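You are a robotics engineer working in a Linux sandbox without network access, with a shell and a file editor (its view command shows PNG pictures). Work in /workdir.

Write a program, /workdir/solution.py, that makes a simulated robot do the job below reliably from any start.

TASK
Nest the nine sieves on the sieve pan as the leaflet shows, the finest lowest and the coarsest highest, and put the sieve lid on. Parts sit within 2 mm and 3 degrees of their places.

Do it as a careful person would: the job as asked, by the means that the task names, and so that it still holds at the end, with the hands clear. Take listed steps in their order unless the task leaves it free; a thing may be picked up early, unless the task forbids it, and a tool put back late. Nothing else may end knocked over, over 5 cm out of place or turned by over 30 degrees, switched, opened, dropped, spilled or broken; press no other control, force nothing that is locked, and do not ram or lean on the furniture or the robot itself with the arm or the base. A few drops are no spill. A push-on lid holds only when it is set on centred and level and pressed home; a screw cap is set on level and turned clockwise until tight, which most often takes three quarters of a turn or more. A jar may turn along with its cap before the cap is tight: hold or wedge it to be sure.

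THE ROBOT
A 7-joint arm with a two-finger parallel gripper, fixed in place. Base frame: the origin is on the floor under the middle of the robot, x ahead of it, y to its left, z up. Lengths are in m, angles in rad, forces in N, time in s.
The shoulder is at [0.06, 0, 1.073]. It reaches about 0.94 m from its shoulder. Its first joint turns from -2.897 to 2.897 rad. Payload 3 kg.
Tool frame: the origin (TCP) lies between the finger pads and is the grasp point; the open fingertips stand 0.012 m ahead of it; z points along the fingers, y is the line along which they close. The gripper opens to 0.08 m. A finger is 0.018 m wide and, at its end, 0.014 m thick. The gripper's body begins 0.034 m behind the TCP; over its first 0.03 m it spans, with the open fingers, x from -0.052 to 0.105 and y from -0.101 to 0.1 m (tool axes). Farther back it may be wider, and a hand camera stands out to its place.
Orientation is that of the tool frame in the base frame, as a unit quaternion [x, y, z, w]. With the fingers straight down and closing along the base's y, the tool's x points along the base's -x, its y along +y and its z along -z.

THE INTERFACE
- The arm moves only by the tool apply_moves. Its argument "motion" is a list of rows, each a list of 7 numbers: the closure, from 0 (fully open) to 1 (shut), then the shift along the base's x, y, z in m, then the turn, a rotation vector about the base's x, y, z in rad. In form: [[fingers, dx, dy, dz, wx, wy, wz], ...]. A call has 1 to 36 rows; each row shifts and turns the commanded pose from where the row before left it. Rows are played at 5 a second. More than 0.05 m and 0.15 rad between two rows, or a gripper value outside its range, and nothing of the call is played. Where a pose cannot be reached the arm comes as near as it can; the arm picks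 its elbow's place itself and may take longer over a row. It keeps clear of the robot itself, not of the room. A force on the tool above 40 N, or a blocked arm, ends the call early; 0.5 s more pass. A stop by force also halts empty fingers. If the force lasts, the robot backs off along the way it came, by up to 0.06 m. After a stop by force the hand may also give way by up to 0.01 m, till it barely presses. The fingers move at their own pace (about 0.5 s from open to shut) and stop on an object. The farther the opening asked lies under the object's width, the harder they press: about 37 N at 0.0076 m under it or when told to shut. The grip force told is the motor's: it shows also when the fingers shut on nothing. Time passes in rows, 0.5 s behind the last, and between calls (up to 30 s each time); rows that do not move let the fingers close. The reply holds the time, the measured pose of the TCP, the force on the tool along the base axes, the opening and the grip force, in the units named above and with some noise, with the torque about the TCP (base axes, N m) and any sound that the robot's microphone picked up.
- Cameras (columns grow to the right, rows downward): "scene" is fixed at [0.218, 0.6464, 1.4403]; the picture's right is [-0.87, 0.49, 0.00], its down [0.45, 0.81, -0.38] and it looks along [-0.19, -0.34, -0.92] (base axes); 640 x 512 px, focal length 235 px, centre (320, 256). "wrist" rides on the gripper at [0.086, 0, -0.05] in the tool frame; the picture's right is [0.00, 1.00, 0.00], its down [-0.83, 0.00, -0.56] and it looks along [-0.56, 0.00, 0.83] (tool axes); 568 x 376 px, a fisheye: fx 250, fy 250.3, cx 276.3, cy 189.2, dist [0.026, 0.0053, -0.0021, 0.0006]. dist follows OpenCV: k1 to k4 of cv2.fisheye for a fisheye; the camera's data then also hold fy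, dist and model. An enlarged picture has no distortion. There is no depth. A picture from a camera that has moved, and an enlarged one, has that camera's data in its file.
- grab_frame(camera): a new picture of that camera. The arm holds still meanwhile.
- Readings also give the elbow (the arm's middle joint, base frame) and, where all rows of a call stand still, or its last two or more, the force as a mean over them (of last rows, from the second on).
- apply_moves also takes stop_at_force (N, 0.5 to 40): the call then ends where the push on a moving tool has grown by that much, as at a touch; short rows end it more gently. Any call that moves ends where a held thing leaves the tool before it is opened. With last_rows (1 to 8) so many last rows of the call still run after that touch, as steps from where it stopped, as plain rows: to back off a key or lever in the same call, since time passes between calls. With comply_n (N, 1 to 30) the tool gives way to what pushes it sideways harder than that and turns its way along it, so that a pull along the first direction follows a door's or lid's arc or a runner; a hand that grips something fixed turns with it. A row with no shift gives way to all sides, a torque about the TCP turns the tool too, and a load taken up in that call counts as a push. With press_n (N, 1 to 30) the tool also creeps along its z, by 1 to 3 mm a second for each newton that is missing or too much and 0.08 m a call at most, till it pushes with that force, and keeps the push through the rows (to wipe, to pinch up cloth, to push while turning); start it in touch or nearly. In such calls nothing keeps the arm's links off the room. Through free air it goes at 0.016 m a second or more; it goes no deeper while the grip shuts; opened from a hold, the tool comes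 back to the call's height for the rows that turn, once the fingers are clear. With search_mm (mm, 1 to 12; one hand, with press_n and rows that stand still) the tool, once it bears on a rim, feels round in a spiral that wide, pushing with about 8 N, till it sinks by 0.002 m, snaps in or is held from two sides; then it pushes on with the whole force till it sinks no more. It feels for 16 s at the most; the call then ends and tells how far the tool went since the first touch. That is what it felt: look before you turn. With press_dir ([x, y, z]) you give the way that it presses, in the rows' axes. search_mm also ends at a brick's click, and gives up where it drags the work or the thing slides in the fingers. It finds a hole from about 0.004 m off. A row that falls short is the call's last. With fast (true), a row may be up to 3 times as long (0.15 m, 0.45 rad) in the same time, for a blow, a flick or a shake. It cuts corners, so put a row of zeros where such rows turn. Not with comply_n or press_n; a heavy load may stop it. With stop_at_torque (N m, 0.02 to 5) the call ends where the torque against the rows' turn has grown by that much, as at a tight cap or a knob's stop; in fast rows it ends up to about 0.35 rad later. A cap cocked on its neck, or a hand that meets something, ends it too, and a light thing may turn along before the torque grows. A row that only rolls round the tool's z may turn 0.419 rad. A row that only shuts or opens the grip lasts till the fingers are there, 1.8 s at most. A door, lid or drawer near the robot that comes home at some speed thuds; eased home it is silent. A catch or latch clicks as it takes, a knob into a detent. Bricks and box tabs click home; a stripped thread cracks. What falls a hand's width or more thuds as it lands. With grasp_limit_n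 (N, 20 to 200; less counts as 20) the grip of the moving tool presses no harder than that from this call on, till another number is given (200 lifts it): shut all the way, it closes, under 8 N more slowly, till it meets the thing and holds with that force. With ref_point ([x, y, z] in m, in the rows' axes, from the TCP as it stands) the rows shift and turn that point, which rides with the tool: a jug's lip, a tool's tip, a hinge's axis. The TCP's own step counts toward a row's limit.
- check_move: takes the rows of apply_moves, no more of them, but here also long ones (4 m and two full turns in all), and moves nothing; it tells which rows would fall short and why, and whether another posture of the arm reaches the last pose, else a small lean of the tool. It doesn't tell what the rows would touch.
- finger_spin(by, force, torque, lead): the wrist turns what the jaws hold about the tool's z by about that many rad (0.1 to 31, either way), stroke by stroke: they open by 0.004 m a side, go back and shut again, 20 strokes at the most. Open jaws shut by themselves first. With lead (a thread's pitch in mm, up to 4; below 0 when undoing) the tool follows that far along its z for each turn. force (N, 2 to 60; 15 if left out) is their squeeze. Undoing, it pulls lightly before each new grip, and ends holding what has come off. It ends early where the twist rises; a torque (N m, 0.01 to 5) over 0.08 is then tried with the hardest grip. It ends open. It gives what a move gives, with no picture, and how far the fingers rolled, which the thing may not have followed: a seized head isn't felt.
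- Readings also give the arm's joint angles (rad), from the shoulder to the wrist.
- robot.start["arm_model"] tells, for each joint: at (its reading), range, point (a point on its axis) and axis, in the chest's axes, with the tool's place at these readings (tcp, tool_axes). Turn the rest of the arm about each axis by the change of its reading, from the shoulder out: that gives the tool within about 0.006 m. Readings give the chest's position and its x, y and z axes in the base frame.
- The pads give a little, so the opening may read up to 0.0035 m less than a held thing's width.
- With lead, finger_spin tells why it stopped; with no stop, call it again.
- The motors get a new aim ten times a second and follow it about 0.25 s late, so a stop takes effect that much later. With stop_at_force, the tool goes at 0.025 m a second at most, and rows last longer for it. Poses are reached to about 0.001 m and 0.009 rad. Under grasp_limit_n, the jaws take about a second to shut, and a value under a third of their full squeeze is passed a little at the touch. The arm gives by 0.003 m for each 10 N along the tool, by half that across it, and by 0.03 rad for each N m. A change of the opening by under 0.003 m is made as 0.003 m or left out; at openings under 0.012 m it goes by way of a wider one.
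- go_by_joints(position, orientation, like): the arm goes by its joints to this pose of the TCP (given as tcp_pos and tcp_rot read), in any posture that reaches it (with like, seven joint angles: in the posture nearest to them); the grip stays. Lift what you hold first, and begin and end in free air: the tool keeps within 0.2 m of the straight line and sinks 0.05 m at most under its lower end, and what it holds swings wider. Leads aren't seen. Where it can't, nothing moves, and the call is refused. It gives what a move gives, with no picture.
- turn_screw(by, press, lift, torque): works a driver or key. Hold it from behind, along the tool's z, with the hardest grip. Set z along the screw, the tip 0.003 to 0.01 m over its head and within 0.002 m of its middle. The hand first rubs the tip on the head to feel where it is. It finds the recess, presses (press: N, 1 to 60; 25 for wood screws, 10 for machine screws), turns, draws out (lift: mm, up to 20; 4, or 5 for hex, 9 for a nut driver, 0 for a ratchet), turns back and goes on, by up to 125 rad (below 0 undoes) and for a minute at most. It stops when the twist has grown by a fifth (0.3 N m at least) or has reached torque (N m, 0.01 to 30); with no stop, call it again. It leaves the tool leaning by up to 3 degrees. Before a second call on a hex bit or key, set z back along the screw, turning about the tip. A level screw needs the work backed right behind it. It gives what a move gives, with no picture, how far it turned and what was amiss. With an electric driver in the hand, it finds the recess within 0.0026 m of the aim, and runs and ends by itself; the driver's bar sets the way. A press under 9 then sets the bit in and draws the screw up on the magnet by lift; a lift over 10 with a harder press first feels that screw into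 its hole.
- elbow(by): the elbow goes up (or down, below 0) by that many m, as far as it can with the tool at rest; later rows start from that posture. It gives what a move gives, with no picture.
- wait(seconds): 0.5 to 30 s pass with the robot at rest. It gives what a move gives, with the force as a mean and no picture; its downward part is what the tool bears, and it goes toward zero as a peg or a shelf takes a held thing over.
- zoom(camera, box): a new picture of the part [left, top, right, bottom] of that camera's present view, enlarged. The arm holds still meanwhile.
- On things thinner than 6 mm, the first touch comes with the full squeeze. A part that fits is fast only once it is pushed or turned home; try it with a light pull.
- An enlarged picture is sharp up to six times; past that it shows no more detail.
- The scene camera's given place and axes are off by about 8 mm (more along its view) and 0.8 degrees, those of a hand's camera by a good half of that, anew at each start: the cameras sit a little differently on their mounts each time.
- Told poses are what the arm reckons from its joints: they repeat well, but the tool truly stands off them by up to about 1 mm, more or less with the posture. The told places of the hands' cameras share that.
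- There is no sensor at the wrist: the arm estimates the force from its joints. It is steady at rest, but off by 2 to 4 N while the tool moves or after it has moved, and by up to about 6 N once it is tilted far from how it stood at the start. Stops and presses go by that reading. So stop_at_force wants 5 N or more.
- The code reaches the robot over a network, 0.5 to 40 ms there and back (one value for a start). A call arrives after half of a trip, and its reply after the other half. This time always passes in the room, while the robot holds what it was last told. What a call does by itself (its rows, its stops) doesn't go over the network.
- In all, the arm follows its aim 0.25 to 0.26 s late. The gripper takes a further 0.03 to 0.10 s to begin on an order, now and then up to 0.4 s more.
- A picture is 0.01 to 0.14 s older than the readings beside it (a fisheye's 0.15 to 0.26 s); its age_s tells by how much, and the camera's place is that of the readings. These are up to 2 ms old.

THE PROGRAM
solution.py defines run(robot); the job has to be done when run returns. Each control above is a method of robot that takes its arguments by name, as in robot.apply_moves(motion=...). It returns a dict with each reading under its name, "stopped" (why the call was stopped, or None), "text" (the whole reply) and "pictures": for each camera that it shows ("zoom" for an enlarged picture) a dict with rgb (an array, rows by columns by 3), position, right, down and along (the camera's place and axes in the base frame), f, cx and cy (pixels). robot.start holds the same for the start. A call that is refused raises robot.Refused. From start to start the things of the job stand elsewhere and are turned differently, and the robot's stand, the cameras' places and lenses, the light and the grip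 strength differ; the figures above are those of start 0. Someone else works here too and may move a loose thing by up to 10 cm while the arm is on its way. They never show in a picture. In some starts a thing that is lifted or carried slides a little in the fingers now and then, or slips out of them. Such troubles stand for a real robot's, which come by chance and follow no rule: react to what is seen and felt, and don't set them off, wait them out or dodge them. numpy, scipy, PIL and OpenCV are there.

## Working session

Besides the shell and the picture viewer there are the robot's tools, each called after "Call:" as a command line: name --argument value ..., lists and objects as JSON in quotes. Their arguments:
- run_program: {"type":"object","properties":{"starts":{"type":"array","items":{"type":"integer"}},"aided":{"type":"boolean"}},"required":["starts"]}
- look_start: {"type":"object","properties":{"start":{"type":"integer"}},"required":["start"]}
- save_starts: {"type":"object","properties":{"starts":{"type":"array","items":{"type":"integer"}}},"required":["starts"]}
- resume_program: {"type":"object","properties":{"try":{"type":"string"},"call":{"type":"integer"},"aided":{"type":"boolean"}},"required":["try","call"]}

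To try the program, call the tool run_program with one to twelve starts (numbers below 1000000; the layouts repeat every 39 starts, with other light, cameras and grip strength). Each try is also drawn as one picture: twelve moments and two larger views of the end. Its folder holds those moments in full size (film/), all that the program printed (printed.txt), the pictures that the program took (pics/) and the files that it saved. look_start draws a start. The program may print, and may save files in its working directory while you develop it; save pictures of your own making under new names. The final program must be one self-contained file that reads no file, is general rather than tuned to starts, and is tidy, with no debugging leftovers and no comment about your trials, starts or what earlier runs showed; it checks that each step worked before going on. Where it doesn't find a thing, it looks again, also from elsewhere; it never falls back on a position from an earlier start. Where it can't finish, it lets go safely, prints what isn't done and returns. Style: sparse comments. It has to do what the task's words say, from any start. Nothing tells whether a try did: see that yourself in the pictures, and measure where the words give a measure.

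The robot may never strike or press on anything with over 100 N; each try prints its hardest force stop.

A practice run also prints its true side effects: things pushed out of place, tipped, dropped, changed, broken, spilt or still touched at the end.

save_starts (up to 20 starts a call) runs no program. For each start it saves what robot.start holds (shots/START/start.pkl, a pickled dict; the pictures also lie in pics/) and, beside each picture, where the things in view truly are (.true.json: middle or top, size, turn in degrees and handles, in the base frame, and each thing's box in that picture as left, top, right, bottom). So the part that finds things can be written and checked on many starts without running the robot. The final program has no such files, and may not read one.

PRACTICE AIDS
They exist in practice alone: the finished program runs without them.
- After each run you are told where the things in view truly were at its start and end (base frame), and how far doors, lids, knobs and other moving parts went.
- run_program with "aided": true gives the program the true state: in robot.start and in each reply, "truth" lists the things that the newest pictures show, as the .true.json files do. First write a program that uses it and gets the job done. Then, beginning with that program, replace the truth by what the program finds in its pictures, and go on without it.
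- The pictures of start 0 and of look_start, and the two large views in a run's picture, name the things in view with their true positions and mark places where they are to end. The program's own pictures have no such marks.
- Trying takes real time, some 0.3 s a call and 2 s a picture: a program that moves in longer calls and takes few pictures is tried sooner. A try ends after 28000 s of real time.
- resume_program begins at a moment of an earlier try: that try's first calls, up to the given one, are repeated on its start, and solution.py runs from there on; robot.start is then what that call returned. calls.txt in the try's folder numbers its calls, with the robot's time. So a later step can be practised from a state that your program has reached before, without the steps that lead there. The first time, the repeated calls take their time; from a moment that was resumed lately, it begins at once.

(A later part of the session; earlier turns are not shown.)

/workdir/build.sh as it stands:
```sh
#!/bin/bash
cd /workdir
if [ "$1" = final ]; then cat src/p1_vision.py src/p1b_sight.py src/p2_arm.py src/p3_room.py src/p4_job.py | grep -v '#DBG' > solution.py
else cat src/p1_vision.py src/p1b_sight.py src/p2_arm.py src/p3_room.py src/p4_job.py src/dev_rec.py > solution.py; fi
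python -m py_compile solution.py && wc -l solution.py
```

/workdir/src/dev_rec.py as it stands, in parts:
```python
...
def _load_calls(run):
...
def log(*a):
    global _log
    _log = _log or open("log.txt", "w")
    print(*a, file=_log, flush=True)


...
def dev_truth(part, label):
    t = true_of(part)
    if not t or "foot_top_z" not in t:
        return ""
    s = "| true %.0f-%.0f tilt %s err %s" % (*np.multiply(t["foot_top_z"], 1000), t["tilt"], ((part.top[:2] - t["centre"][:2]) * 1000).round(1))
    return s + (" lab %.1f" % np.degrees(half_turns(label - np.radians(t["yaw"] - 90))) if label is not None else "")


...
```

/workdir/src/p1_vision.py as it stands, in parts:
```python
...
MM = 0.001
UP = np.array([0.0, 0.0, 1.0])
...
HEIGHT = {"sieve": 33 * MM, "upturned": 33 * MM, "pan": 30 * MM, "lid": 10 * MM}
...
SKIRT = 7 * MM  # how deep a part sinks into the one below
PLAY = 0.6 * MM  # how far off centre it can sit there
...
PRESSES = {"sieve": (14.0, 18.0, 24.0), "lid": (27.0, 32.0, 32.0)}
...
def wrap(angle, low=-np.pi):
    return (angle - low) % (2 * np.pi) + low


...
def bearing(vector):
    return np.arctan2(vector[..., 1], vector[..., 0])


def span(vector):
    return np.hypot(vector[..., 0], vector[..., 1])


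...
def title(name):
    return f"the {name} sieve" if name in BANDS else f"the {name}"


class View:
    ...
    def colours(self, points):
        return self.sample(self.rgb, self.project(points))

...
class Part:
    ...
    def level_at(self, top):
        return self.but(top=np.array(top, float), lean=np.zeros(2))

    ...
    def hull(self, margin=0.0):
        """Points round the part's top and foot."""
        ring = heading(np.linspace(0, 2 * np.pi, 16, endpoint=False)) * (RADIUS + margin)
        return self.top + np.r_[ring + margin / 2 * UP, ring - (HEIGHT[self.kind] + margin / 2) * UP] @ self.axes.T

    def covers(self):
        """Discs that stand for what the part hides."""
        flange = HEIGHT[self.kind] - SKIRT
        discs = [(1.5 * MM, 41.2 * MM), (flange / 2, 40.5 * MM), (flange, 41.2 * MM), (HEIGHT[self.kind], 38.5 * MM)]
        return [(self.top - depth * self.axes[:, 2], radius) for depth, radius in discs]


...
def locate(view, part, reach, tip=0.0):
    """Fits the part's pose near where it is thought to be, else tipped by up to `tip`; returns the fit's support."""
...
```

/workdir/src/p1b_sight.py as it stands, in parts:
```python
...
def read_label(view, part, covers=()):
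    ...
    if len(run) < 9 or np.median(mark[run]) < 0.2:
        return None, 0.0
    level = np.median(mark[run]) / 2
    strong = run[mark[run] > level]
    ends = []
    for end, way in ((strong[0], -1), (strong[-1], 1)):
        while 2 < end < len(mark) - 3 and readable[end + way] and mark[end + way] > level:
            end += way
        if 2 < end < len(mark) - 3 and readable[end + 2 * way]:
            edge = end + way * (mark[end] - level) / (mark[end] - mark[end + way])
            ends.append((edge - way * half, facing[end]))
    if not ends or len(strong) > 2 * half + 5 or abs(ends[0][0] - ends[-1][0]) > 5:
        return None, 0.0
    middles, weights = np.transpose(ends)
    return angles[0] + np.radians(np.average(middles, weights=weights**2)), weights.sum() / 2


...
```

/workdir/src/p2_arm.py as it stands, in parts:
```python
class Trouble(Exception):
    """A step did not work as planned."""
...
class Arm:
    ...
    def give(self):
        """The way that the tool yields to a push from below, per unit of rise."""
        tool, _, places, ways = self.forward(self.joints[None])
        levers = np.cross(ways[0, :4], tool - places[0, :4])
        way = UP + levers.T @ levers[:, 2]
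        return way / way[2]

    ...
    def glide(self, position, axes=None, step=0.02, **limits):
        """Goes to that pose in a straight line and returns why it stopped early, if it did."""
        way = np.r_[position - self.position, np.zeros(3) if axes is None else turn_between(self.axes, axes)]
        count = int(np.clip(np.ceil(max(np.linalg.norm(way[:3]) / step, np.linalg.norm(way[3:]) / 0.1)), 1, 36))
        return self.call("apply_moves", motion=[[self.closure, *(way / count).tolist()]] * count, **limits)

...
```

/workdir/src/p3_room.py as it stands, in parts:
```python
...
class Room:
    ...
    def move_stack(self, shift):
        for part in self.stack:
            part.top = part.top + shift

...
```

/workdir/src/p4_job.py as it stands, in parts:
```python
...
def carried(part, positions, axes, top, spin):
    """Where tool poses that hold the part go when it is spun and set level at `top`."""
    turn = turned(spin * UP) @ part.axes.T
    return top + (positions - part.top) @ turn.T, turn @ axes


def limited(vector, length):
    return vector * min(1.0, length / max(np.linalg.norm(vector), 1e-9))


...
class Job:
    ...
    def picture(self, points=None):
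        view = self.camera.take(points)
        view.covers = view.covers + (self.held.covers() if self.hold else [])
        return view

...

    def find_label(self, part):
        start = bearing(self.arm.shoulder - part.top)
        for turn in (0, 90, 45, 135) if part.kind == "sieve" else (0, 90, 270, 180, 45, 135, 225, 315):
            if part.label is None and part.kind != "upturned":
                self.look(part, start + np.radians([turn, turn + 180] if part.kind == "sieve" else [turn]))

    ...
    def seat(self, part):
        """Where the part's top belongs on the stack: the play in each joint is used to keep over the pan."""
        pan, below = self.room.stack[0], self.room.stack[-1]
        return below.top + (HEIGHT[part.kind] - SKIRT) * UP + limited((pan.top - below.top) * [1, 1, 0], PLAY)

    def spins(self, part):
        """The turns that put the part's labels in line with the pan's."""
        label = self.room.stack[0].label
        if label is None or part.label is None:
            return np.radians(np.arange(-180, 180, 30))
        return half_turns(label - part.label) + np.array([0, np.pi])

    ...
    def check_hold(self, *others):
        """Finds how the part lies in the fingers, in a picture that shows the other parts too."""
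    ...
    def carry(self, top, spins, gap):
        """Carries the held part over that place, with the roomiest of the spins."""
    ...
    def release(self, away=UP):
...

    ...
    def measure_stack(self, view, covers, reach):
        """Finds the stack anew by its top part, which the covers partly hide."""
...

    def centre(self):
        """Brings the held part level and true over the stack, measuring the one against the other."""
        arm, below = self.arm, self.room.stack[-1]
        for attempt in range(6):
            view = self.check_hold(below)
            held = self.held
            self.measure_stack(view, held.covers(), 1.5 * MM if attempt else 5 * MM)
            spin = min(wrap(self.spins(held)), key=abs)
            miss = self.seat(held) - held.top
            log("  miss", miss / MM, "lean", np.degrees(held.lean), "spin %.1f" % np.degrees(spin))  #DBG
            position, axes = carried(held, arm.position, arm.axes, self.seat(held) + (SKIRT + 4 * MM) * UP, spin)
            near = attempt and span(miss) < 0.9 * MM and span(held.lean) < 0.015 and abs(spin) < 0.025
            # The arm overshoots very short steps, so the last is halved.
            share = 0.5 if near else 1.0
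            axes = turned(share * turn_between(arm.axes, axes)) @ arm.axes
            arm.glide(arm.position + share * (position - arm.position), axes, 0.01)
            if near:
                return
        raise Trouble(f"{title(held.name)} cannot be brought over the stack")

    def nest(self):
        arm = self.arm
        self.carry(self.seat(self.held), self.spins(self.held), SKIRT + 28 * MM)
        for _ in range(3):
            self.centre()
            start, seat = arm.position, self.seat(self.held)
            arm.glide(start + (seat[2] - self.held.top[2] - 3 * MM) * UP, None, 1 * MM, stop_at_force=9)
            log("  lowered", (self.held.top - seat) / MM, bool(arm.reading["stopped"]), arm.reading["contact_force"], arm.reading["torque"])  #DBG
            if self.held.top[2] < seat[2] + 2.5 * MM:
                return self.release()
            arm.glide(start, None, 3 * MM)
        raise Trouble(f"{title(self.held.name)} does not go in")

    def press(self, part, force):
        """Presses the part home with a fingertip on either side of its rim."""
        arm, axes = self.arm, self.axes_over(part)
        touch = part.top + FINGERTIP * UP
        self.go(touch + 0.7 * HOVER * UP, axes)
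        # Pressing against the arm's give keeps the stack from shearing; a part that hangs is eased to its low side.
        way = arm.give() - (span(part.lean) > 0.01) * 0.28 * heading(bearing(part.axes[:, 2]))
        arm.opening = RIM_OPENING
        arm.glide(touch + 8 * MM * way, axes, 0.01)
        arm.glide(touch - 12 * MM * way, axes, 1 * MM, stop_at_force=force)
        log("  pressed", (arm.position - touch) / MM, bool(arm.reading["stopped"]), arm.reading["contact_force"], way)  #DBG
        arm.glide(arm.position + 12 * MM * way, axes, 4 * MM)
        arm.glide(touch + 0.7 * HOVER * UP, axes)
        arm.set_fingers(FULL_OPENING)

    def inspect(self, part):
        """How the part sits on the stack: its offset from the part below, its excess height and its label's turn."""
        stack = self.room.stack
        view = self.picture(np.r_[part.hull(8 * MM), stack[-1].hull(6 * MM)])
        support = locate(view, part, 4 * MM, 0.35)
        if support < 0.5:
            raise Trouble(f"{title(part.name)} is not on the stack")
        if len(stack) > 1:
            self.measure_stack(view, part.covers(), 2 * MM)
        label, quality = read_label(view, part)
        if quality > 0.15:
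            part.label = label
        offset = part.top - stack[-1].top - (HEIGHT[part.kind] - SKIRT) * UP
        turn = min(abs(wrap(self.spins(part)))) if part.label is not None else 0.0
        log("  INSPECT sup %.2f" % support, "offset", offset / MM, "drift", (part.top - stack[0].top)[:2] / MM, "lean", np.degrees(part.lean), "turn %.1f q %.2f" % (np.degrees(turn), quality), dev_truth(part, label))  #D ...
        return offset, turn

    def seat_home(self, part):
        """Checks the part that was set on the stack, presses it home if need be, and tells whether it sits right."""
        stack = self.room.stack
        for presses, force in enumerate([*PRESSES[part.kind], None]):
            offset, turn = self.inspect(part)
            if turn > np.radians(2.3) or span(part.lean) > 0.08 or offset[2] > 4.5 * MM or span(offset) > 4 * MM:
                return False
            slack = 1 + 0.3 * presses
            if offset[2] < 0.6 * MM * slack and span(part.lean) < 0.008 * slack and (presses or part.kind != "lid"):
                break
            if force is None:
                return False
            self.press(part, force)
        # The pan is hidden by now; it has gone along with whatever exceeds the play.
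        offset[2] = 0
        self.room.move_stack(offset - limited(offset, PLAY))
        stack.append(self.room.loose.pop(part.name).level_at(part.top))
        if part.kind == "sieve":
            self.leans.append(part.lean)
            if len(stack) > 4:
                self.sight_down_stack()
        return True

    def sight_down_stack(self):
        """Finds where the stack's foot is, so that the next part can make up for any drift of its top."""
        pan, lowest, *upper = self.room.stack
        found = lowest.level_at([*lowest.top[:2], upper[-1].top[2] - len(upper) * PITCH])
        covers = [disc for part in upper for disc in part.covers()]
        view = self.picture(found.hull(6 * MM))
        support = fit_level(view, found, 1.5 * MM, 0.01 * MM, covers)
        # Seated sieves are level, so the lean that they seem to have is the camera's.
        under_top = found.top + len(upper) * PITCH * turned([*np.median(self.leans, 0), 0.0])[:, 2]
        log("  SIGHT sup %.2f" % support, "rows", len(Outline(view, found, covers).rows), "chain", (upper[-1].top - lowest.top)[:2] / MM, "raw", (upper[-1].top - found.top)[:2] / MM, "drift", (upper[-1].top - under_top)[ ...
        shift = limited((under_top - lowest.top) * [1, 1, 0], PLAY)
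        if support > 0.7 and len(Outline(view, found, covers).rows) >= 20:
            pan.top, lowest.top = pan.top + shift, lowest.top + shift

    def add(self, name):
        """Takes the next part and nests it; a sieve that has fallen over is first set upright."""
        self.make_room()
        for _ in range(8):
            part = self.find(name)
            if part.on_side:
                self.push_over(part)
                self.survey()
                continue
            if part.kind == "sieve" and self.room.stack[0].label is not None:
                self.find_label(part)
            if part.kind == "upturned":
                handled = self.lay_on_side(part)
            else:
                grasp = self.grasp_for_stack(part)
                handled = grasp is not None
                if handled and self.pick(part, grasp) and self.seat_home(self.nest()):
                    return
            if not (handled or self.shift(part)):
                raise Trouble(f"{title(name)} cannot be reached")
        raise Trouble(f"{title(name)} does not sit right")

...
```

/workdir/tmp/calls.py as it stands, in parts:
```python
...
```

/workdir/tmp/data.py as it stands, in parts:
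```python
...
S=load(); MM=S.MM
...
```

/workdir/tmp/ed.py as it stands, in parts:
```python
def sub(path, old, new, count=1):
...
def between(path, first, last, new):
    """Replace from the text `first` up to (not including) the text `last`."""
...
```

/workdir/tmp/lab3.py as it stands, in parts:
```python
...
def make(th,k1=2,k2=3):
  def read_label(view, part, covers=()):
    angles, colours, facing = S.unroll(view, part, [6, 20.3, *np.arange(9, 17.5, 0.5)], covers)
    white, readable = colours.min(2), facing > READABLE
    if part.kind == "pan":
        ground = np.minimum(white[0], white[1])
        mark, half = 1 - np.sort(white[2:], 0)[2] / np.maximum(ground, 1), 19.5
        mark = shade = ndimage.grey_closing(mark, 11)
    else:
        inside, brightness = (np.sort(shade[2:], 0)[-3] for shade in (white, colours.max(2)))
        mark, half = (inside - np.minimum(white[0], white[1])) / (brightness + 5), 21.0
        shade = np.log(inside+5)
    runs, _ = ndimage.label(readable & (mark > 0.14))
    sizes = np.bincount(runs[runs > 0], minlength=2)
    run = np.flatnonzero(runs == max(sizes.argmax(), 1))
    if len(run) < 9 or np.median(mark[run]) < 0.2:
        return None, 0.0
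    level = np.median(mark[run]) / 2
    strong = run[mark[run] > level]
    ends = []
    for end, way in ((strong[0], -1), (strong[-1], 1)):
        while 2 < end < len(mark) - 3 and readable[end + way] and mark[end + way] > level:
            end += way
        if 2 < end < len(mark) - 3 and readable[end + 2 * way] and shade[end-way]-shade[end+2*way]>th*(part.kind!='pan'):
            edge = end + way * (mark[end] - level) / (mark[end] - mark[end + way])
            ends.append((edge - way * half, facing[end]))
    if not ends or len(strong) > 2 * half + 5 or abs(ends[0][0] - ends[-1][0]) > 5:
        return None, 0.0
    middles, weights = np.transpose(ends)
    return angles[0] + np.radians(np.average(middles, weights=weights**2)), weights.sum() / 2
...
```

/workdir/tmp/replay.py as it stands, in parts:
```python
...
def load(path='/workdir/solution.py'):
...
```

```bash
cd /workdir/tmp; cat > joints.py <<'E'
import glob,re,sys,numpy as np
np.set_printoptions(precision=2,suppress=True,linewidth=170)
def vec(s,key): return np.array(re.search(key+r' \[([^\]]*)\]',s)[1].split(),float)
rows=[]
for pat in sys.argv[1:]:
  for f in sorted(glob.glob(f'/workdir/runs/{pat}*/log.txt')):
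    drift=np.zeros(2); low=None; first=None; name=None
    for l in open(f):
        if l.startswith('STEP'): name=l.split()[1]
        if l.startswith('  lowered'): low=vec(l,'lowered'); bias=-drift*min(1,.6/max(np.hypot(*drift),1e-9)); first=True
        if 'INSPECT' in l:
            if first and name not in('lid','black'): rows.append([*bias,*low,*vec(l,'offset'),*vec(l,'lean')])
            first=False; drift=vec(l,'drift')
R=np.array(rows); bias,low,off,lean=R[:,:2],R[:,2:5],R[:,5:8],R[:,8:]
hang=np.hypot(*lean.T)>0.6; print(len(R),'hang',hang.mean())
g=~hang
A=np.c_[bias[g].ravel(),low[g,:2].ravel()]; c=np.linalg.lstsq(A,off[g,:2].ravel(),rcond=None)[0]
print('coef bias, lowered',c,'resid',np.std(off[g,:2].ravel()-A@c),'off std',off[g,:2].std(),'low std',low[:,:2].std(0),'mean',low.mean(0))
print('lowered vs bias',np.polyfit(bias.ravel(),low[:,:2].ravel(),1))
t=np.hypot(*(bias+low[:,:2]).T)
for a,b in((0,.3),(.3,.5),(.5,.7),(.7,.9),(.9,3)): m=(t>a)&(t<=b); print(a,b,m.sum(),'hang %.2f'%hang[m].mean(),'|off| %.2f'%np.hypot(*off[m&g,:2].T).mean())
for a,b in((-3,0),(0,.3),(.3,.6),(.6,1),(1,4)): m=(low[:,2]>a)&(low[:,2]<=b); print('z',a,b,m.sum(),'hang %.2f'%hang[m].mean())
print(np.c_[bias+low[:,:2],low[:,2],off,lean][hang][:14])
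E
python joints.py 018 019 025; python joints.py 025 | head -3
```

```text
151 hang 0.19205298013245034
coef bias, lowered [0.63 0.51] resid 0.185561144119946 off std 0.2887155984502703 low std [0.38 0.4 ] mean [0.16 0.16 0.47]
lowered vs bias [-0.14  0.13]
0 0.3 19 hang 0.00 |off| 0.24
0.3 0.5 58 hang 0.07 |off| 0.33
0.5 0.7 35 hang 0.26 |off| 0.42
0.7 0.9 19 hang 0.37 |off| 0.54
0.9 3 20 hang 0.45 |off| 0.49
z -3 0 24 hang 0.00
z 0 0.3 57 hang 0.00
z 0.3 0.6 30 hang 0.10
z 0.6 1 11 hang 0.18
z 1 4 29 hang 0.83
[[-1.02 -0.26  0.77 -0.23  0.04  0.64 -0.51  1.01]
 [-0.22 -0.9   1.41 -0.01 -0.24  0.91 -1.17  0.08]
 [ 0.62 -0.48  1.05  0.21 -0.19  1.08 -0.3  -1.18]
 [-1.15 -0.24  1.19 -0.1   0.04  0.4  -0.63  1.01]
 [-0.24  0.47  0.55 -0.08  0.23  0.52  0.42  1.07]
 [-0.71 -0.11  1.62 -0.25  0.13  0.53 -0.49  1.19]
 [-0.12 -1.01  1.83 -0.13 -0.01  0.48 -1.25  0.44]
 [-0.59 -0.09  0.58 -0.15 -0.13  0.95 -1.28  0.58]
 [ 0.51 -0.4   1.02 -0.01 -0.18  0.62 -1.12 -0.72]
 [-0.09 -1.36  1.48 -0.1  -0.12  0.55 -1.4  -0.17]
 [-0.1  -0.6   1.71 -0.16 -0.05  0.59 -1.16  0.23]
 [-0.22 -0.64  1.48 -0.16 -0.07  0.57 -1.04  0.5 ]
 [-0.12 -0.88  1.68  0.14 -0.19  0.75 -1.35  0.5 ]
 [-0.37  0.03  1.71 -0.    0.08  0.72 -0.01  1.23]]
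48 hang 0.1875
coef bias, lowered [0.58 0.56] resid 0.22523372662605876 off std 0.3259344528998334 low std [0.43 0.37] mean [0.14 0.2  0.47]
lowered vs bias [-0.15  0.14]
```

```bash
cd /workdir/tmp; cat > moves.py <<'E'
from data import *
from multiprocessing import Pool
def one(run):
    out=[]
    for name,kw,r in S._load_calls(run):
        if 'tcp_pos' not in r: continue
        out.append(dict(name=name,kw=kw,pos=np.array(r['tcp_pos']),rot=r['tcp_rot'],F=r['contact_force'],w=r['gripper_width'],stop=r.get('stopped'),q=r['joint angles'],t=r['time_s']))
    return out
if __name__=='__main__':
    runs=[os.path.basename(os.path.dirname(p)) for pat in ('018','019','025') for p in sorted(glob.glob(f'/workdir/runs/{pat}*/calls.pkl'))]
    with Pool(2) as P: R=dict(zip(runs,P.map(one,runs,1)))
    pickle.dump(R,open('moves.pkl','wb'))
E
python moves.py; cat > mv2.py <<'E'
import pickle,numpy as np
np.set_printoptions(precision=2,suppress=True,linewidth=170)
R=pickle.load(open('moves.pkl','rb'))
for run in ['025_start24','025_start38','025_start36','019_start12']:
    C=R[run]; print(run)
    for i,c in enumerate(C):
        if c['name']=='apply_moves' and c['kw'].get('stop_at_force')==9 and c['w']<0.005 and abs(c['kw']['motion'][0][3]+0.001)<2e-4 and len(c['kw']['motion'])>10:
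            r=c['pos'][:2]-[.06,0]; r/=np.hypot(*r); M=np.array([[r[0],r[1],0],[-r[1],r[0],0],[0,0,1]])
            half=np.sum(C[i-1]['kw']['motion'],0)[1:4]*1e3
            print('half cmd',M@half,'got',M@(C[i-1]['pos']-C[i-2]['pos'])*1e3,' lower got',M@(c['pos']-C[i-1]['pos'])*1e3,'cmd %.1f'%(np.sum(c['kw']['motion'],0)[3]*1e3),bool(c['stop']),' open',M@(C[i+1]['pos']-c['pos'])*1e3, ' up',M@(C[i+2]['pos']-c['pos'])*1e3)
E
python mv2.py
```

```text
025_start24
half cmd [ 0.23 -0.36  0.22] got [0. 0. 0.]  lower got [ 0.17 -0.11 -9.8 ] cmd -13.7 False  open [-0.08  0.05  0.  ]  up [-0.02 -0.22 46.7 ]
half cmd [-0.    0.22 -0.15] got [-0.86  1.26 -0.4 ]  lower got [  1.07  -0.56 -10.7 ] cmd -13.9 False  open [0.05 0.08 0.1 ]  up [-0.7   0.21 47.  ]
half cmd [-0.29  0.02 -0.09] got [ 0.16 -0.12 -0.4 ]  lower got [ -0.24   0.18 -10.6 ] cmd -13.8 False  open [-0.28 -0.04  0.  ]  up [-0.6  -0.29 46.7 ]
half cmd [ 0.1  -0.24  0.  ] got [ 0.06 -0.64  0.  ]  lower got [  0.7   -0.22 -10.9 ] cmd -14.0 False  open [-0.17  0.11  0.  ]  up [-0.97  0.16 46.5 ]
half cmd [0.19 0.09 0.14] got [-0.05 -0.08 -0.2 ]  lower got [  0.84  -0.17 -10.5 ] cmd -13.5 False  open [-0.08  0.05 -0.1 ]  up [-0.37  0.35 47.6 ]
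half cmd [-0.08 -0.09 -0.09] got [ 0.   0.  -0.1]  lower got [  0.74  -0.51 -10.9 ] cmd -14.0 False  open [-0.14 -0.03  0.  ]  up [-0.25  0.17 46.9 ]
half cmd [ 0.29  0.19 -0.12] got [ 0.08  0.31 -0.4 ]  lower got [  0.69   0.15 -10.6 ] cmd -13.7 False  open [0. 0. 0.]  up [-0.83 -0.18 46.4 ]
half cmd [-0.31 -0.26 -0.31] got [-0.33 -1.22 -0.4 ]  lower got [  0.05   0.44 -11.  ] cmd -14.3 True  open [ 0.08 -0.05  0.  ]  up [-0.16 -0.25 49.8 ]
half cmd [ 0.07  0.25 -0.27] got [ 0.08 -0.05 -0.3 ]  lower got [  0.24   0.2  -11.7 ] cmd -14.5 False  open [-0.14 -0.03  0.  ]  up [-0.22  0.02 46.3 ]
025_start38
half cmd [-0.07  0.18 -0.33] got [0. 0. 0.]  lower got [  0.1    0.77 -11.2 ] cmd -14.6 True  open [0. 0. 0.]  up [-0.23 -0.49 50.  ]
half cmd [-0.26 -0.24 -0.01] got [0. 0. 0.]  lower got [ -0.01  -0.14 -11.1 ] cmd -14.2 False  open [0. 0. 0.]  up [-0.43 -0.12 47.3 ]
half cmd [-0.04  0.19  0.07] got [-0.07  0.07  0.  ]  lower got [ 0.35 -0.09 -9.2 ] cmd -13.9 True  open [0. 0. 0.]  up [-0.77  0.25 50.3 ]
half cmd [ 0.22  0.02 -0.22] got [ 0.56 -0.04 -0.4 ]  lower got [  0.28  -0.02 -10.9 ] cmd -14.1 False  open [0. 0. 0.]  up [-0.59  0.68 47.2 ]
half cmd [ 0.16  0.07 -0.29] got [-0.14  0.01 -0.1 ]  lower got [ 0.26 -0.3  -9.6 ] cmd -14.6 True  open [0. 0. 0.]  up [-0.32  0.38 49.8 ]
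half cmd [-0.03  0.15 -0.28] got [0. 0. 0.]  lower got [  0.22   0.06 -11.3 ] cmd -14.7 True  open [0. 0. 0.]  up [-0.42  0.16 50.1 ]
half cmd [-0.03  0.06  0.02] got [ 0.28 -0.01 -0.3 ]  lower got [  0.74   0.68 -10.9 ] cmd -13.8 False  open [0. 0. 0.]  up [-0.7   0.17 47.4 ]
half cmd [-0.16 -0.01 -0.34] got [-0.14  0.01 -0.1 ]  lower got [  0.48  -0.51 -11.3 ] cmd -14.7 True  open [0.  0.  0.1]  up [-1.42 -0.09 50.4 ]
half cmd [-0.03 -0.1   0.05] got [0. 0. 0.]  lower got [  0.21  -0.08 -10.7 ] cmd -13.8 True  open [-0.07  0.07  0.  ]  up [-0.19  0.37 50.4 ]
025_start36
half cmd [0.11 0.03 0.07] got [0. 0. 0.]  lower got [ -0.07   0.08 -10.  ] cmd -13.9 True  open [-0.14  0.01 -0.1 ]  up [-0.98  0.22 50.4 ]
half cmd [ 0.2  -0.09  0.1 ] got [-0.06  0.08 -0.1 ]  lower got [  0.05   0.28 -10.5 ] cmd -13.7 True  open [-0.08 -0.06  0.  ]  up [-0.38 -0.51 50.  ]
half cmd [-0.17 -0.13 -0.32] got [ 0.03  0.14 -0.5 ]  lower got [ -0.03  -0.14 -10.9 ] cmd -14.2 True  open [ 0.06 -0.08 -0.1 ]  up [-0.85 -0.35 50.1 ]
half cmd [-0.14 -0.1   0.1 ] got [ 0.22  0.05 -0.3 ]  lower got [ -0.24  -0.33 -10.7 ] cmd -13.6 True  open [0. 0. 0.]  up [-0.5  -0.02 50.4 ]
half cmd [0.05 0.24 0.22] got [-0.29  0.9   0.6 ]  lower got [ 0.04 -0.22 -9.9 ] cmd -14.2 True  open [0. 0. 0.]  up [ 0.56 -0.09 50.5 ]
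half cmd [0.11 0.04 0.05] got [-0.08 -0.06  0.  ]  lower got [  0.81   0.59 -10.8 ] cmd -13.9 True  open [0. 0. 0.]  up [-0.46 -0.21 49.8 ]
half cmd [-0.2   0.12 -0.43] got [ 0.22  0.04 -0.3 ]  lower got [ -0.28   0.04 -11.1 ] cmd -14.3 True  open [0. 0. 0.]  up [-0.46  0.28 49.7 ]
half cmd [ 0.16  0.22 -0.23] got [ 0.63  0.8  -0.8 ]  lower got [  0.38  -0.6  -11.1 ] cmd -13.8 False  open [-0.08 -0.06  0.1 ]  up [-0.51 -0.17 47.1 ]
half cmd [ 0.2  -0.22 -0.38] got [ 0.36 -0.6  -1.5 ]  lower got [  0.31   0.07 -10.2 ] cmd -13.3 False  open [ 0.31  0.07 -2.1 ]  up [-0.43 -0.26 48.1 ]
019_start12
half cmd [0.   0.14 0.21] got [-0.09 -0.04 -0.1 ]  lower got [ 0.63  0.06 -8.3 ] cmd -13.5 True  open [0. 0. 0.]  up [-1.06  0.4  49.4 ]
half cmd [-0.15 -0.04 -0.18] got [ 0.   0.  -0.1]  lower got [-0.19 -0.31 -9.8 ] cmd -14.3 True  open [0.09 0.04 0.1 ]  up [ 0.1   0.26 50.6 ]
half cmd [ 0.29 -0.11  0.04] got [-0.13  0.05  0.  ]  lower got [  1.4    0.29 -10.7 ] cmd -13.8 False  open [-0.22  0.01 -0.3 ]  up [-1.6  -0.82 46.7 ]
half cmd [ 0.   -0.09 -0.2 ] got [ 0.   0.  -0.1]  lower got [  0.38  -0.24 -11.7 ] cmd -14.2 True  open [ 0.05 -0.09  0.  ]  up [-0.45 -0.03 50.5 ]
half cmd [-0.02 -0.01 -0.18] got [ 0.   0.  -0.1]  lower got [  0.4    0.11 -11.1 ] cmd -14.2 False  open [-0.09 -0.05  0.  ]  up [-0.36  0.02 46.8 ]
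half cmd [-0.05  0.03  0.13] got [ 0.04 -0.09  0.8 ]  lower got [  0.41   0.07 -11.6 ] cmd -14.5 False  open [0.  0.  0.1]  up [-0.36  0.06 45.5 ]
half cmd [-0.02  0.04 -0.21] got [0. 0. 0.]  lower got [  0.24  -0.44 -11.1 ] cmd -14.3 False  open [ 0.05 -0.09  0.  ]  up [-1.18  0.73 45.1 ]
half cmd [ 0.23  0.06 -0.05] got [-0.22  0.01 -0.5 ]  lower got [  0.5    0.11 -10.3 ] cmd -13.5 False  open [0. 0. 0.]  up [-0.92  0.35 46.7 ]
half cmd [-0.01  0.12 -0.08] got [-0.04 -0.14  0.  ]  lower got [  0.16   0.32 -11.1 ] cmd -14.2 False  open [-0.05  0.09  0.  ]  up [-0.4  -0.11 48.3 ]
half cmd [ 0.16 -0.29  0.03] got [ 0.   0.  -0.1]  lower got [  0.65  -0.48 -10.8 ] cmd -13.9 False  open [0. 0. 0.]  up [-0.53 -0.78 47.1 ]
```

```bash
cd /workdir/tmp; cat > joints2.py <<'E'
import glob,re,sys,numpy as np,pickle,os
np.set_printoptions(precision=2,suppress=True,linewidth=170)
MV=pickle.load(open('moves.pkl','rb'))
def vec(s,key): return np.array(re.search(key+r' \[([^\]]*)\]',s)[1].split(),float)
rows=[]
for pat in sys.argv[1:]:
  for f in sorted(glob.glob(f'/workdir/runs/{pat}*/log.txt')):
    run=f.split('/')[-2]; s=open(f).read()
    if 'VERDICT' not in s or run not in MV: continue
    r=MV[run][-1]['pos'][:2]-[.06,0]; r/=np.hypot(*r); M=np.array([[r[0],r[1]],[-r[1],r[0]]])
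    T=np.array(eval(re.search(r'VERDICT xy (\[\[.*?\]\])',s)[1]))@M.T; O=np.array(eval(re.search(r'OWN xy (\[\[.*?\]\])',s)[1]))@M.T
    print(run,'true low',T[:3].mean(0),'high',T[-4:].mean(0),' own low',O[:3].mean(0),'high',O[-4:].mean(0),'presses',s.count('pressed'))
    drift=np.zeros(2); low=None; first=None; name=None
    for l in open(f):
        if l.startswith('STEP'): name=l.split()[1]
        if l.startswith('  lowered'): low=vec(l,'lowered'); bias=-drift*min(1,.6/max(np.hypot(*drift),1e-9)); first=True; st='True' in l
        if 'INSPECT' in l:
            if first and name not in('lid','black') and np.hypot(*vec(l,'lean'))<0.6: rows.append([*M@bias,*M@low[:2],*M@vec(l,'offset')[:2],st])
            first=False; drift=vec(l,'drift')
R=np.array(rows)
for st in (0,1):
    m=R[:,6]==st; print('stopped',st,m.sum(),'bias',R[m,:2].mean(0),'low',R[m,2:4].mean(0),'off',R[m,4:6].mean(0))
    for k in (0,1): print('  axis',k,np.linalg.lstsq(np.c_[R[m,k],R[m,2+k],np.ones(m.sum())],R[m,4+k],rcond=None)[0],np.linalg.lstsq(np.c_[R[m,k],np.ones(m.sum())],R[m,4+k],rcond=None)[0])
E
python joints2.py 018 019 025
```

```text
018_start0 true low [ 0.74 -0.1 ] high [ 1.19 -0.38]  own low [ 0.46 -0.12] high [ 0.21 -0.14] presses 6
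018_start1 true low [0. 0.] high [-0.35  0.36]  own low [ 0.52 -0.15] high [0.36 0.24] presses 3
018_start2 true low [-0.15  1.04] high [0.11 0.34]  own low [0.12 0.13] high [0.18 0.15] presses 4
018_start4 true low [-0.28 -0.18] high [-0.84 -0.54]  own low [ 0.41 -0.09] high [0.04 0.03] presses 2
018_start6 true low [ 0.57 -0.82] high [ 1.18 -0.4 ]  own low [-0.05 -0.04] high [0.04 0.12] presses 1
019_start12 true low [0.89 0.46] high [0. 0.]  own low [0.7  0.25] high [ 0.1  -0.14] presses 5
019_start13 true low [0. 0.] high [0. 0.]  own low [ 0.26 -0.17] high [ 0.03 -0.18] presses 2
019_start16 true low [-0.14  0.3 ] high [-0.73  1.59]  own low [0.71 0.14] high [0.13 0.25] presses 4
019_start23 true low [ 0.13 -0.31] high [-0.88  0.18]  own low [ 0.42 -0.15] high [ 1.14 -0.4 ] presses 8
019_start24 true low [ 0.26 -1.39] high [ 0.74 -2.02]  own low [ 0.48 -0.13] high [0.13 0.19] presses 1
019_start25 true low [0. 0.] high [1.45 0.09]  own low [ 0.24 -0.24] high [0.25 0.12] presses 1
019_start9 true low [-0.33  0.04] high [-1.35 -0.86]  own low [0.31 0.07] high [0.16 0.06] presses 4
025_start24 true low [ 0.55 -0.38] high [ 1.16 -1.4 ]  own low [-0.16 -0.05] high [ 0.29 -0.5 ] presses 1
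025_start31 true low [ 0.67 -0.81] high [ 0.36 -0.93]  own low [ 0.44 -0.22] high [-0.02 -0.36] presses 1
025_start36 true low [1.47 0.25] high [ 1.6  -0.07]  own low [-0.39 -0.49] high [ 0.21 -0.12] presses 4
025_start37 true low [0. 0.] high [-0.44 -0.23]  own low [ 0.68 -0.51] high [ 0.28 -0.42] presses 4
025_start38 true low [1.24 0.59] high [0.99 1.15]  own low [0.36 0.04] high [0.57 0.21] presses 4
025_start6 true low [0. 0.] high [-0.21 -0.14]  own low [0.67 0.26] high [0.21 0.27] presses 5
stopped 0 73 bias [-0.28  0.01] low [ 0.33 -0.07] off [0.03 0.01]
  axis 0 [0.7  0.53 0.04] [0.51 0.17]
  axis 1 [0.66 0.55 0.04] [0.56 0.  ]
stopped 1 45 bias [-0.3  0. ] low [ 0.26 -0.07] off [-0.05  0.02]
  axis 0 [0.52 0.42 0.  ] [0.41 0.08]
  axis 1 [0.83 0.45 0.05] [0.86 0.02]
```

```bash
cd /workdir/tmp; cat tr.py; for r in 36 38; do grep -E "VERDICT|OWN|SIGHT" ../runs/025_start$r/log.txt | cut -c1-200; python tr.py 025_start$r 100 700 | cut -c1-220 | tail -28; done
```

```text
import sys
from calls import *
run=sys.argv[1]; a,b=int(sys.argv[2]),int(sys.argv[3])
c=load_calls(run); last={}
names=['sieve pan']+[n+' sieve' for n in 'black pink purple blue teal green yellow orange red'.split()]+['sieve lid']
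for i,(n,kw,r) in enumerate(c):
    T={t['name']:t for t in r.get('truth') or []}
    if not T: continue
    pan=T.get('sieve pan') or last.get('sieve pan')
    ch=[]
    for k in names:
        if k in T and pan and np.hypot(*np.subtract(T[k]['centre'],pan['centre'])[:2])<0.01:
            v=tuple(np.round(np.array(T[k]['centre'])*1000).astype(int).tolist())
            o=last.get(k)
            if not o or o['centre']!=T[k]['centre']: ch.append((k.replace('sieve','').strip(),v))
    last.update(T)
    if ch and a<=i<=b: print(i,n,{x:y for x,y in kw.items() if x=='stop_at_force'},ch)
  SIGHT sup 0.89 rows 38 chain [0.29 0.35] raw [0.98 0.64] drift [1.04 0.48] lean [-2.01 -0.84] TRUE [1. 0.]
  SIGHT sup 0.75 rows 20 chain [0.44 0.55] raw [ 0.38 -0.03] drift [ 0.49 -0.25] lean [-2.08 -1.02] TRUE [1. 0.]
  SIGHT sup 0.94 rows 37 chain [0.33 0.53] raw [0.33 1.2 ] drift [0.44 0.86] lean [-2.65 -0.86] TRUE [1. 1.]
  SIGHT sup 0.93 rows 33 chain [0.49 0.73] raw [0.24 0.76] drift [0.39 0.26] lean [-3.21 -0.97] TRUE [1. 0.]
  SIGHT sup 1.00 rows 10 chain [0.53 0.78] raw [ 1.28 -0.99] drift [ 1.46 -1.61] lean [-3.38 -1.  ] TRUE [1. 0.]
  SIGHT sup 0.84 rows 37 chain [0.67 0.6 ] raw [0.33 1.11] drift [0.54 0.45] lean [-3.21 -0.97] TRUE [1. 0.]
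VERDICT xy [[0, 1], [1, 1], [1, 2], [1, 1], [1, 1], [1, 1], [1, 1], [1, 2], [1, 1], [1, 1]] dz [0, 0, 0, 0, 0, 0, 0, 0, 0, 0] tilt [0, 0, 0, 0, 0, 0, 0, 0, 0, 0, 0] yaw [-1, 0, 0, 0, 0, 0, 0, 0, 0]
OWN xy [[-0.1, -0.2], [0.1, -1.0], [0.5, -0.6], [0.7, -0.7], [0.2, -0.6], [0.1, -0.0], [0.2, -0.1], [0.3, 0.4], [0.4, 0.2], [-0.0, -0.1]]
292 apply_moves {} [('teal', (299, 325, 884))]
307 apply_moves {'stop_at_force': 18.0} [('teal', (299, 325, 883))]
326 go_by_joints {} [('green', (299, 325, 945))]
329 apply_moves {} [('green', (299, 325, 920))]
333 apply_moves {'stop_at_force': 9} [('green', (299, 326, 910))]
334 apply_moves {} [('green', (299, 326, 909))]
354 go_by_joints {} [('yellow', (299, 325, 970))]
357 apply_moves {} [('yellow', (299, 325, 948))]
360 apply_moves {} [('yellow', (299, 325, 947))]
361 apply_moves {'stop_at_force': 9} [('purple', (299, 326, 831)), ('green', (299, 325, 909)), ('yellow', (299, 325, 935))]
362 apply_moves {} [('purple', (299, 325, 831))]
381 go_by_joints {} [('orange', (299, 325, 997))]
382 wait {} [('orange', (299, 326, 997))]
384 apply_moves {} [('orange', (299, 325, 973))]
385 wait {} [('orange', (299, 324, 973))]
387 apply_moves {} [('orange', (298, 326, 973))]
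388 apply_moves {'stop_at_force': 9} [('black', (298, 325, 780)), ('pink', (299, 325, 806)), ('purple', (299, 326, 832)), ('blue', (299, 325, 858)), ('teal', (299, 325, 884)), ('green', (299, 325, 910)), ('yellow', (299,
389 apply_moves {} [('black', (298, 325, 779)), ('pink', (299, 325, 805)), ('purple', (299, 326, 831)), ('blue', (299, 325, 857)), ('teal', (299, 325, 883)), ('green', (299, 325, 909)), ('yellow', (299, 325, 935)), ('ora
409 go_by_joints {} [('red', (299, 323, 1022))]
410 wait {} [('red', (299, 324, 1022))]
412 apply_moves {} [('red', (298, 325, 999))]
415 apply_moves {} [('red', (299, 325, 998))]
416 apply_moves {'stop_at_force': 9} [('red', (299, 325, 987))]
437 go_by_joints {} [('lid', (300, 326, 1047))]
440 apply_moves {} [('lid', (299, 325, 1023))]
444 apply_moves {'stop_at_force': 9} [('orange', (299, 326, 961)), ('lid', (299, 325, 1011))]
445 apply_moves {} [('orange', (299, 325, 961))]
453 apply_moves {} [('orange', (299, 326, 961))]
  SIGHT sup 0.70 rows 43 chain [0.39 0.7 ] raw [0.62 0.44] drift [0.59 0.27] lean [-2.12  0.47] TRUE [1. 0.]
  SIGHT sup 0.94 rows 34 chain [0.34 0.65] raw [0.68 0.37] drift [0.67 0.18] lean [-1.79  0.17] TRUE [1. 0.]
  SIGHT sup 0.87 rows 37 chain [0.25 0.15] raw [0.27 0.17] drift [ 0.25 -0.07] lean [-1.79  0.19] TRUE [0. 0.]
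  SIGHT sup 0.87 rows 41 chain [0.25 0.46] raw [0.34 1.38] drift [0.3 1.1] lean [-1.78  0.22] TRUE [0. 1.]
  SIGHT sup 0.74 rows 40 chain [0.67 0.89] raw [0.76 1.13] drift [0.7  0.81] lean [-1.79  0.3 ] TRUE [1. 1.]
  SIGHT sup 0.83 rows 39 chain [0.23 0.75] raw [0.2  1.03] drift [0.14 0.66] lean [-1.78  0.29] TRUE [0. 1.]
VERDICT xy [[0, 1], [0, 1], [1, 2], [1, 1], [1, 1], [1, 2], [0, 2], [0, 2], [0, 1], [-1, 1]] dz [0, 0, 0, 0, 0, 0, 0, 0, 0, 0] tilt [0, 0, 0, 0, 0, 0, 0, 0, 0, 0, 0] yaw [0, 0, 0, 0, 0, 0, 0, 0, 0]
OWN xy [[-0.0, -0.1], [0.2, 0.2], [0.4, 0.8], [0.7, 0.3], [0.6, 0.3], [0.2, 0.2], [0.2, 0.8], [0.6, 0.6], [0.1, 0.5], [-0.1, 0.4]]
277 apply_moves {'stop_at_force': 9} [('purple', (360, 360, 831)), ('teal', (359, 358, 885))]
278 apply_moves {} [('teal', (360, 358, 884))]
285 apply_moves {'stop_at_force': 14.0} [('teal', (360, 359, 883))]
306 go_by_joints {} [('green', (359, 358, 945))]
307 wait {} [('green', (359, 359, 945))]
309 apply_moves {} [('green', (359, 359, 921))]
313 apply_moves {'stop_at_force': 9} [('green', (359, 359, 910))]
314 apply_moves {} [('green', (359, 359, 909))]
333 go_by_joints {} [('yellow', (360, 359, 970))]
336 apply_moves {} [('yellow', (359, 358, 946))]
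339 apply_moves {} [('yellow', (359, 359, 946))]
343 apply_moves {'stop_at_force': 9} [('black', (359, 359, 780)), ('pink', (359, 359, 806)), ('purple', (360, 360, 832)), ('blue', (360, 359, 858)), ('teal', (360, 359, 884)), ('green', (360, 360, 910)), ('yellow', (359,
344 apply_moves {} [('black', (359, 359, 779)), ('pink', (359, 359, 805)), ('purple', (360, 360, 831)), ('blue', (360, 359, 857)), ('teal', (360, 359, 883)), ('green', (359, 360, 909)), ('yellow', (359, 360, 935))]
364 go_by_joints {} [('orange', (359, 359, 996))]
367 apply_moves {} [('orange', (359, 360, 973))]
371 apply_moves {'stop_at_force': 9} [('green', (360, 360, 909)), ('yellow', (360, 360, 935)), ('orange', (360, 360, 962))]
372 apply_moves {} [('orange', (360, 360, 961))]
392 go_by_joints {} [('red', (360, 359, 1022))]
395 apply_moves {} [('red', (359, 360, 998))]
399 apply_moves {'stop_at_force': 9} [('red', (359, 360, 987))]
420 go_by_joints {} [('lid', (359, 359, 1047))]
421 wait {} [('lid', (360, 359, 1047))]
423 apply_moves {} [('lid', (358, 358, 1023))]
424 wait {} [('lid', (359, 359, 1023))]
426 apply_moves {} [('lid', (358, 359, 1023))]
427 apply_moves {'stop_at_force': 9} [('yellow', (359, 360, 935)), ('orange', (359, 360, 961)), ('red', (359, 359, 987)), ('lid', (358, 360, 1011))]
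435 apply_moves {'stop_at_force': 27.0} [('yellow', (360, 360, 935))]
436 apply_moves {} [('yellow', (359, 360, 935)), ('lid', (358, 359, 1011))]
```

```bash
cd /workdir/tmp; cat > e30.py <<'E'
from ed import *
sub(p1b,'''        mark, half = 1 - np.sort(white[2:], 0)[2] / np.maximum(ground, 1), 19.5
        mark = ndimage.grey_closing(mark, 11)
    else:
        inside, brightness = (np.sort(shade[2:], 0)[-3] for shade in (white, colours.max(2)))
        mark, half = (inside - np.minimum(white[0], white[1])) / (brightness + 5), 21.0
''','''        mark = ndimage.grey_closing(1 - np.sort(white[2:], 0)[2] / np.maximum(ground, 1), 11)
        paper, half, step = mark, 19.5, 0.0
    else:
        inside, brightness = (np.sort(shade[2:], 0)[-3] for shade in (white, colours.max(2)))
        mark = (inside - ground) / (brightness + 5)
        paper, half, step = np.log(inside + 5), 21.0, 0.3
''')
sub(p1b,'''    if part.kind == "pan":
        # The pan's label hardly differs from the metal, so there its lettering counts.
        ground = np.minimum(white[0], white[1])
''','''    ground = np.minimum(white[0], white[1])
    if part.kind == "pan":
        # The pan's label hardly differs from the metal, so there its lettering counts.
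''')
sub(p1b,'''        if 2 < end < len(mark) - 3 and readable[end + 2 * way]:
''','''        # A label ends sharply, unlike a sheen on the paint.
        if 2 < end < len(mark) - 3 and readable[end + 2 * way] and paper[end - way] - paper[end + 2 * way] > step:
''')
sub(p4,'''    def find_label(self, part):
        start = bearing(self.arm.shoulder - part.top)
''','''    def lacks_label(self, part):
        return part.kind == "sieve" and part.label is None and self.room.stack[0].label is not None

    def find_label(self, part, start=None):
        start = bearing(self.arm.shoulder - part.top) if start is None else start
''')
sub(p4,'''            if part.kind == "sieve" and self.room.stack[0].label is not None:
                self.find_label(part)
''','''            if self.lacks_label(part):
                self.find_label(part)
''')
between(p4,'    def centre(self):','    def press(self','''    def centre(self):
        """Brings the held part level and true over the stack, and returns the tool's pose that seats it."""
        arm, below = self.arm, self.room.stack[-1]
        for attempt in range(6):
            view = self.check_hold(below)
            held = self.held
            self.measure_stack(view, held.covers(), 1.5 * MM if attempt else 5 * MM)
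            spin = min(wrap(self.spins(held)), key=abs)
            miss = self.seat(held) - held.top
            log("  miss", miss / MM, "lean", np.degrees(held.lean), "spin %.1f" % np.degrees(spin))  #DBG
            position, axes = carried(held, arm.position, arm.axes, self.seat(held), spin)
            if attempt and span(miss) < 0.9 * MM and span(held.lean) < 0.015 and abs(spin) < 0.025:
                return position, axes
            arm.glide(position + (SKIRT + 4 * MM) * UP, axes, 0.01)
        raise Trouble(f"{title(held.name)} cannot be brought over the stack")

    def nest(self):
        arm = self.arm
        self.carry(self.seat(self.held), self.spins(self.held), SKIRT + 28 * MM)
        for _ in range(3):
            position, axes = self.centre()
            # The pause just short of the seat lets the last step make up for the arm's error so far.
            stopped = arm.glide(position + 2.5 * MM * UP, axes, 1 * MM, stop_at_force=9)
            log("  pause", (arm.position - position) / MM, bool(stopped), "bias", (self.seat(self.held) - self.room.stack[-1].top)[:2] / MM)  #DBG
            if not stopped:
                arm.glide(position - 2.5 * MM * (UP + arm.give()) / 2, axes, 1 * MM, stop_at_force=9)
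            log("  lowered", (arm.position - position) / MM, bool(arm.reading["stopped"]), arm.reading["contact_force"], arm.reading["torque"])  #DBG
            if arm.position[2] < position[2] + 2.5 * MM:
                return self.release()
            arm.glide(position + (SKIRT + 4 * MM) * UP, None, 3 * MM)
        raise Trouble(f"{title(self.held.name)} does not go in")

''')
between(p4,'    def inspect(self, part):','    def sight_down_stack','''    def inspect(self, part):
        """Measures a part on the stack and returns how far it is from sitting home on the one below."""
        stack = self.room.stack
        view = self.picture(np.r_[part.hull(8 * MM), stack[-1].hull(6 * MM)])
        support = locate(view, part, 4 * MM, 0.35)
        if support < 0.5:
            raise Trouble(f"{title(part.name)} is not on the stack")
        if len(stack) > 1:
            self.measure_stack(view, part.covers(), 2 * MM)
        label, quality = read_label(view, part)
        if quality > 0.15:
            part.label = label
        offset = part.top - stack[-1].top - (HEIGHT[part.kind] - SKIRT) * UP
        log("  INSPECT sup %.2f" % support, "offset", offset / MM, "drift", (part.top - stack[0].top)[:2] / MM, "lean", np.degrees(part.lean), "turn %.1f q %.2f" % (np.degrees(min(abs(wrap(self.spins(part))))), quality), dev_truth(part, label))  #DBG
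        return offset

    def seat_home(self, part):
        """Checks the part that was set on the stack, presses it home if need be, and tells whether it sits right."""
        stack, part.label = self.room.stack, None
        for presses, force in enumerate([*PRESSES[part.kind], None]):
            offset = self.inspect(part)
            if not presses and self.lacks_label(part):
                self.find_label(part, stack[0].label)
                offset = self.inspect(part)
            twisted = part.label is not None and min(abs(wrap(self.spins(part)))) > np.radians(2.3)
            if twisted or span(part.lean) > 0.08 or offset[2] > 4.5 * MM or span(offset) > 4 * MM:
                return False
            slack = 1 + 0.3 * presses
            if offset[2] < 0.6 * MM * slack and span(part.lean) < 0.008 * slack and (presses or part.kind != "lid"):
                break
            if force is None:
                return False
            self.press(part, force)
        # The stack has gone along with whatever exceeds the play; the hidden pan's offset is only half trusted.
        offset[2] = 0
        self.room.move_stack(offset - limited(offset, PLAY) / (2 if len(stack) == 1 else 1))
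        stack.append(self.room.loose.pop(part.name).level_at(part.top))
        if part.kind == "sieve":
            self.leans.append(part.lean)
            if len(stack) > 4:
                self.sight_down_stack()
        return True

''')
E
cat ed.py; python e30.py; cd ..; ./build.sh; cd tmp; python labeval.py | cut -c1-300; grep -n "def press" -B3 ../src/p4_job.py; grep -n "def sight_down" -B3 ../src/p4_job.py
```

```text
def sub(path, old, new, count=1):
    s=open(path).read()
    assert s.count(old)>=1, (path, old)
    assert count!=1 or s.count(old)==1, (path, old, s.count(old))
    open(path,'w').write(s.replace(old,new))
def between(path, first, last, new):
    """Replace from the text `first` up to (not including) the text `last`."""
    s=open(path).read()
    assert s.count(first)==1, (first, s.count(first))
    a=s.index(first); b=s.index(last,a+1) if last else len(s)
    open(path,'w').write(s[:a]+new+s[b:])
p1,p1b,p2,p3,p4=[f'/workdir/src/{n}.py' for n in ('p1_vision','p1b_sight','p2_arm','p3_room','p4_job')]
1790 solution.py
sieve far=False n=1672 read=1566 | q<0.12: 4 bad 0 rms 0.38 max 0.6| q<0.15: 15 bad 0 rms 0.56 max 1.1| q<0.2: 63 bad 0 rms 0.55 max 1.3| q<0.3: 102 bad 0 rms 0.44 max 1.2| q<1: 1382 bad 0 rms 0.32 max 1.0
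sieve far=True n=1423 read=1073 | q<0.12: 46 bad 0 rms 0.47 max 1.3| q<0.15: 108 bad 0 rms 0.56 max 2.0| q<0.2: 176 bad 0 rms 0.44 max 1.1| q<0.3: 274 bad 0 rms 0.38 max 1.2| q<1: 469 bad 1 rms 0.35 max 1.0
pan far=False n=90 read=45 | q<0.15: 1 bad 0 rms 1.93 max 1.9| q<0.2: 2 bad 0 rms 1.21 max 1.4| q<0.3: 4 bad 0 rms 0.81 max 1.1| q<1: 38 bad 0 rms 0.27 max 0.6
pan far=True n=113 read=36 | q<0.12: 2 bad 0 rms 0.95 max 1.0| q<0.15: 7 bad 0 rms 1.54 max 3.0| q<0.2: 9 bad 0 rms 1.03 max 1.6| q<0.3: 6 bad 0 rms 0.59 max 1.0| q<1: 12 bad 0 rms 0.99 max 2.4
[('025_start37', 452, 'red', -11, np.float64(0.35))]
551-            arm.glide(position + (SKIRT + 4 * MM) * UP, None, 3 * MM)
552-        raise Trouble(f"{title(self.held.name)} does not go in")
553-
554:    def press(self, part, force):
609-                self.sight_down_stack()
610-        return True
611-
612:    def sight_down_stack(self):
```

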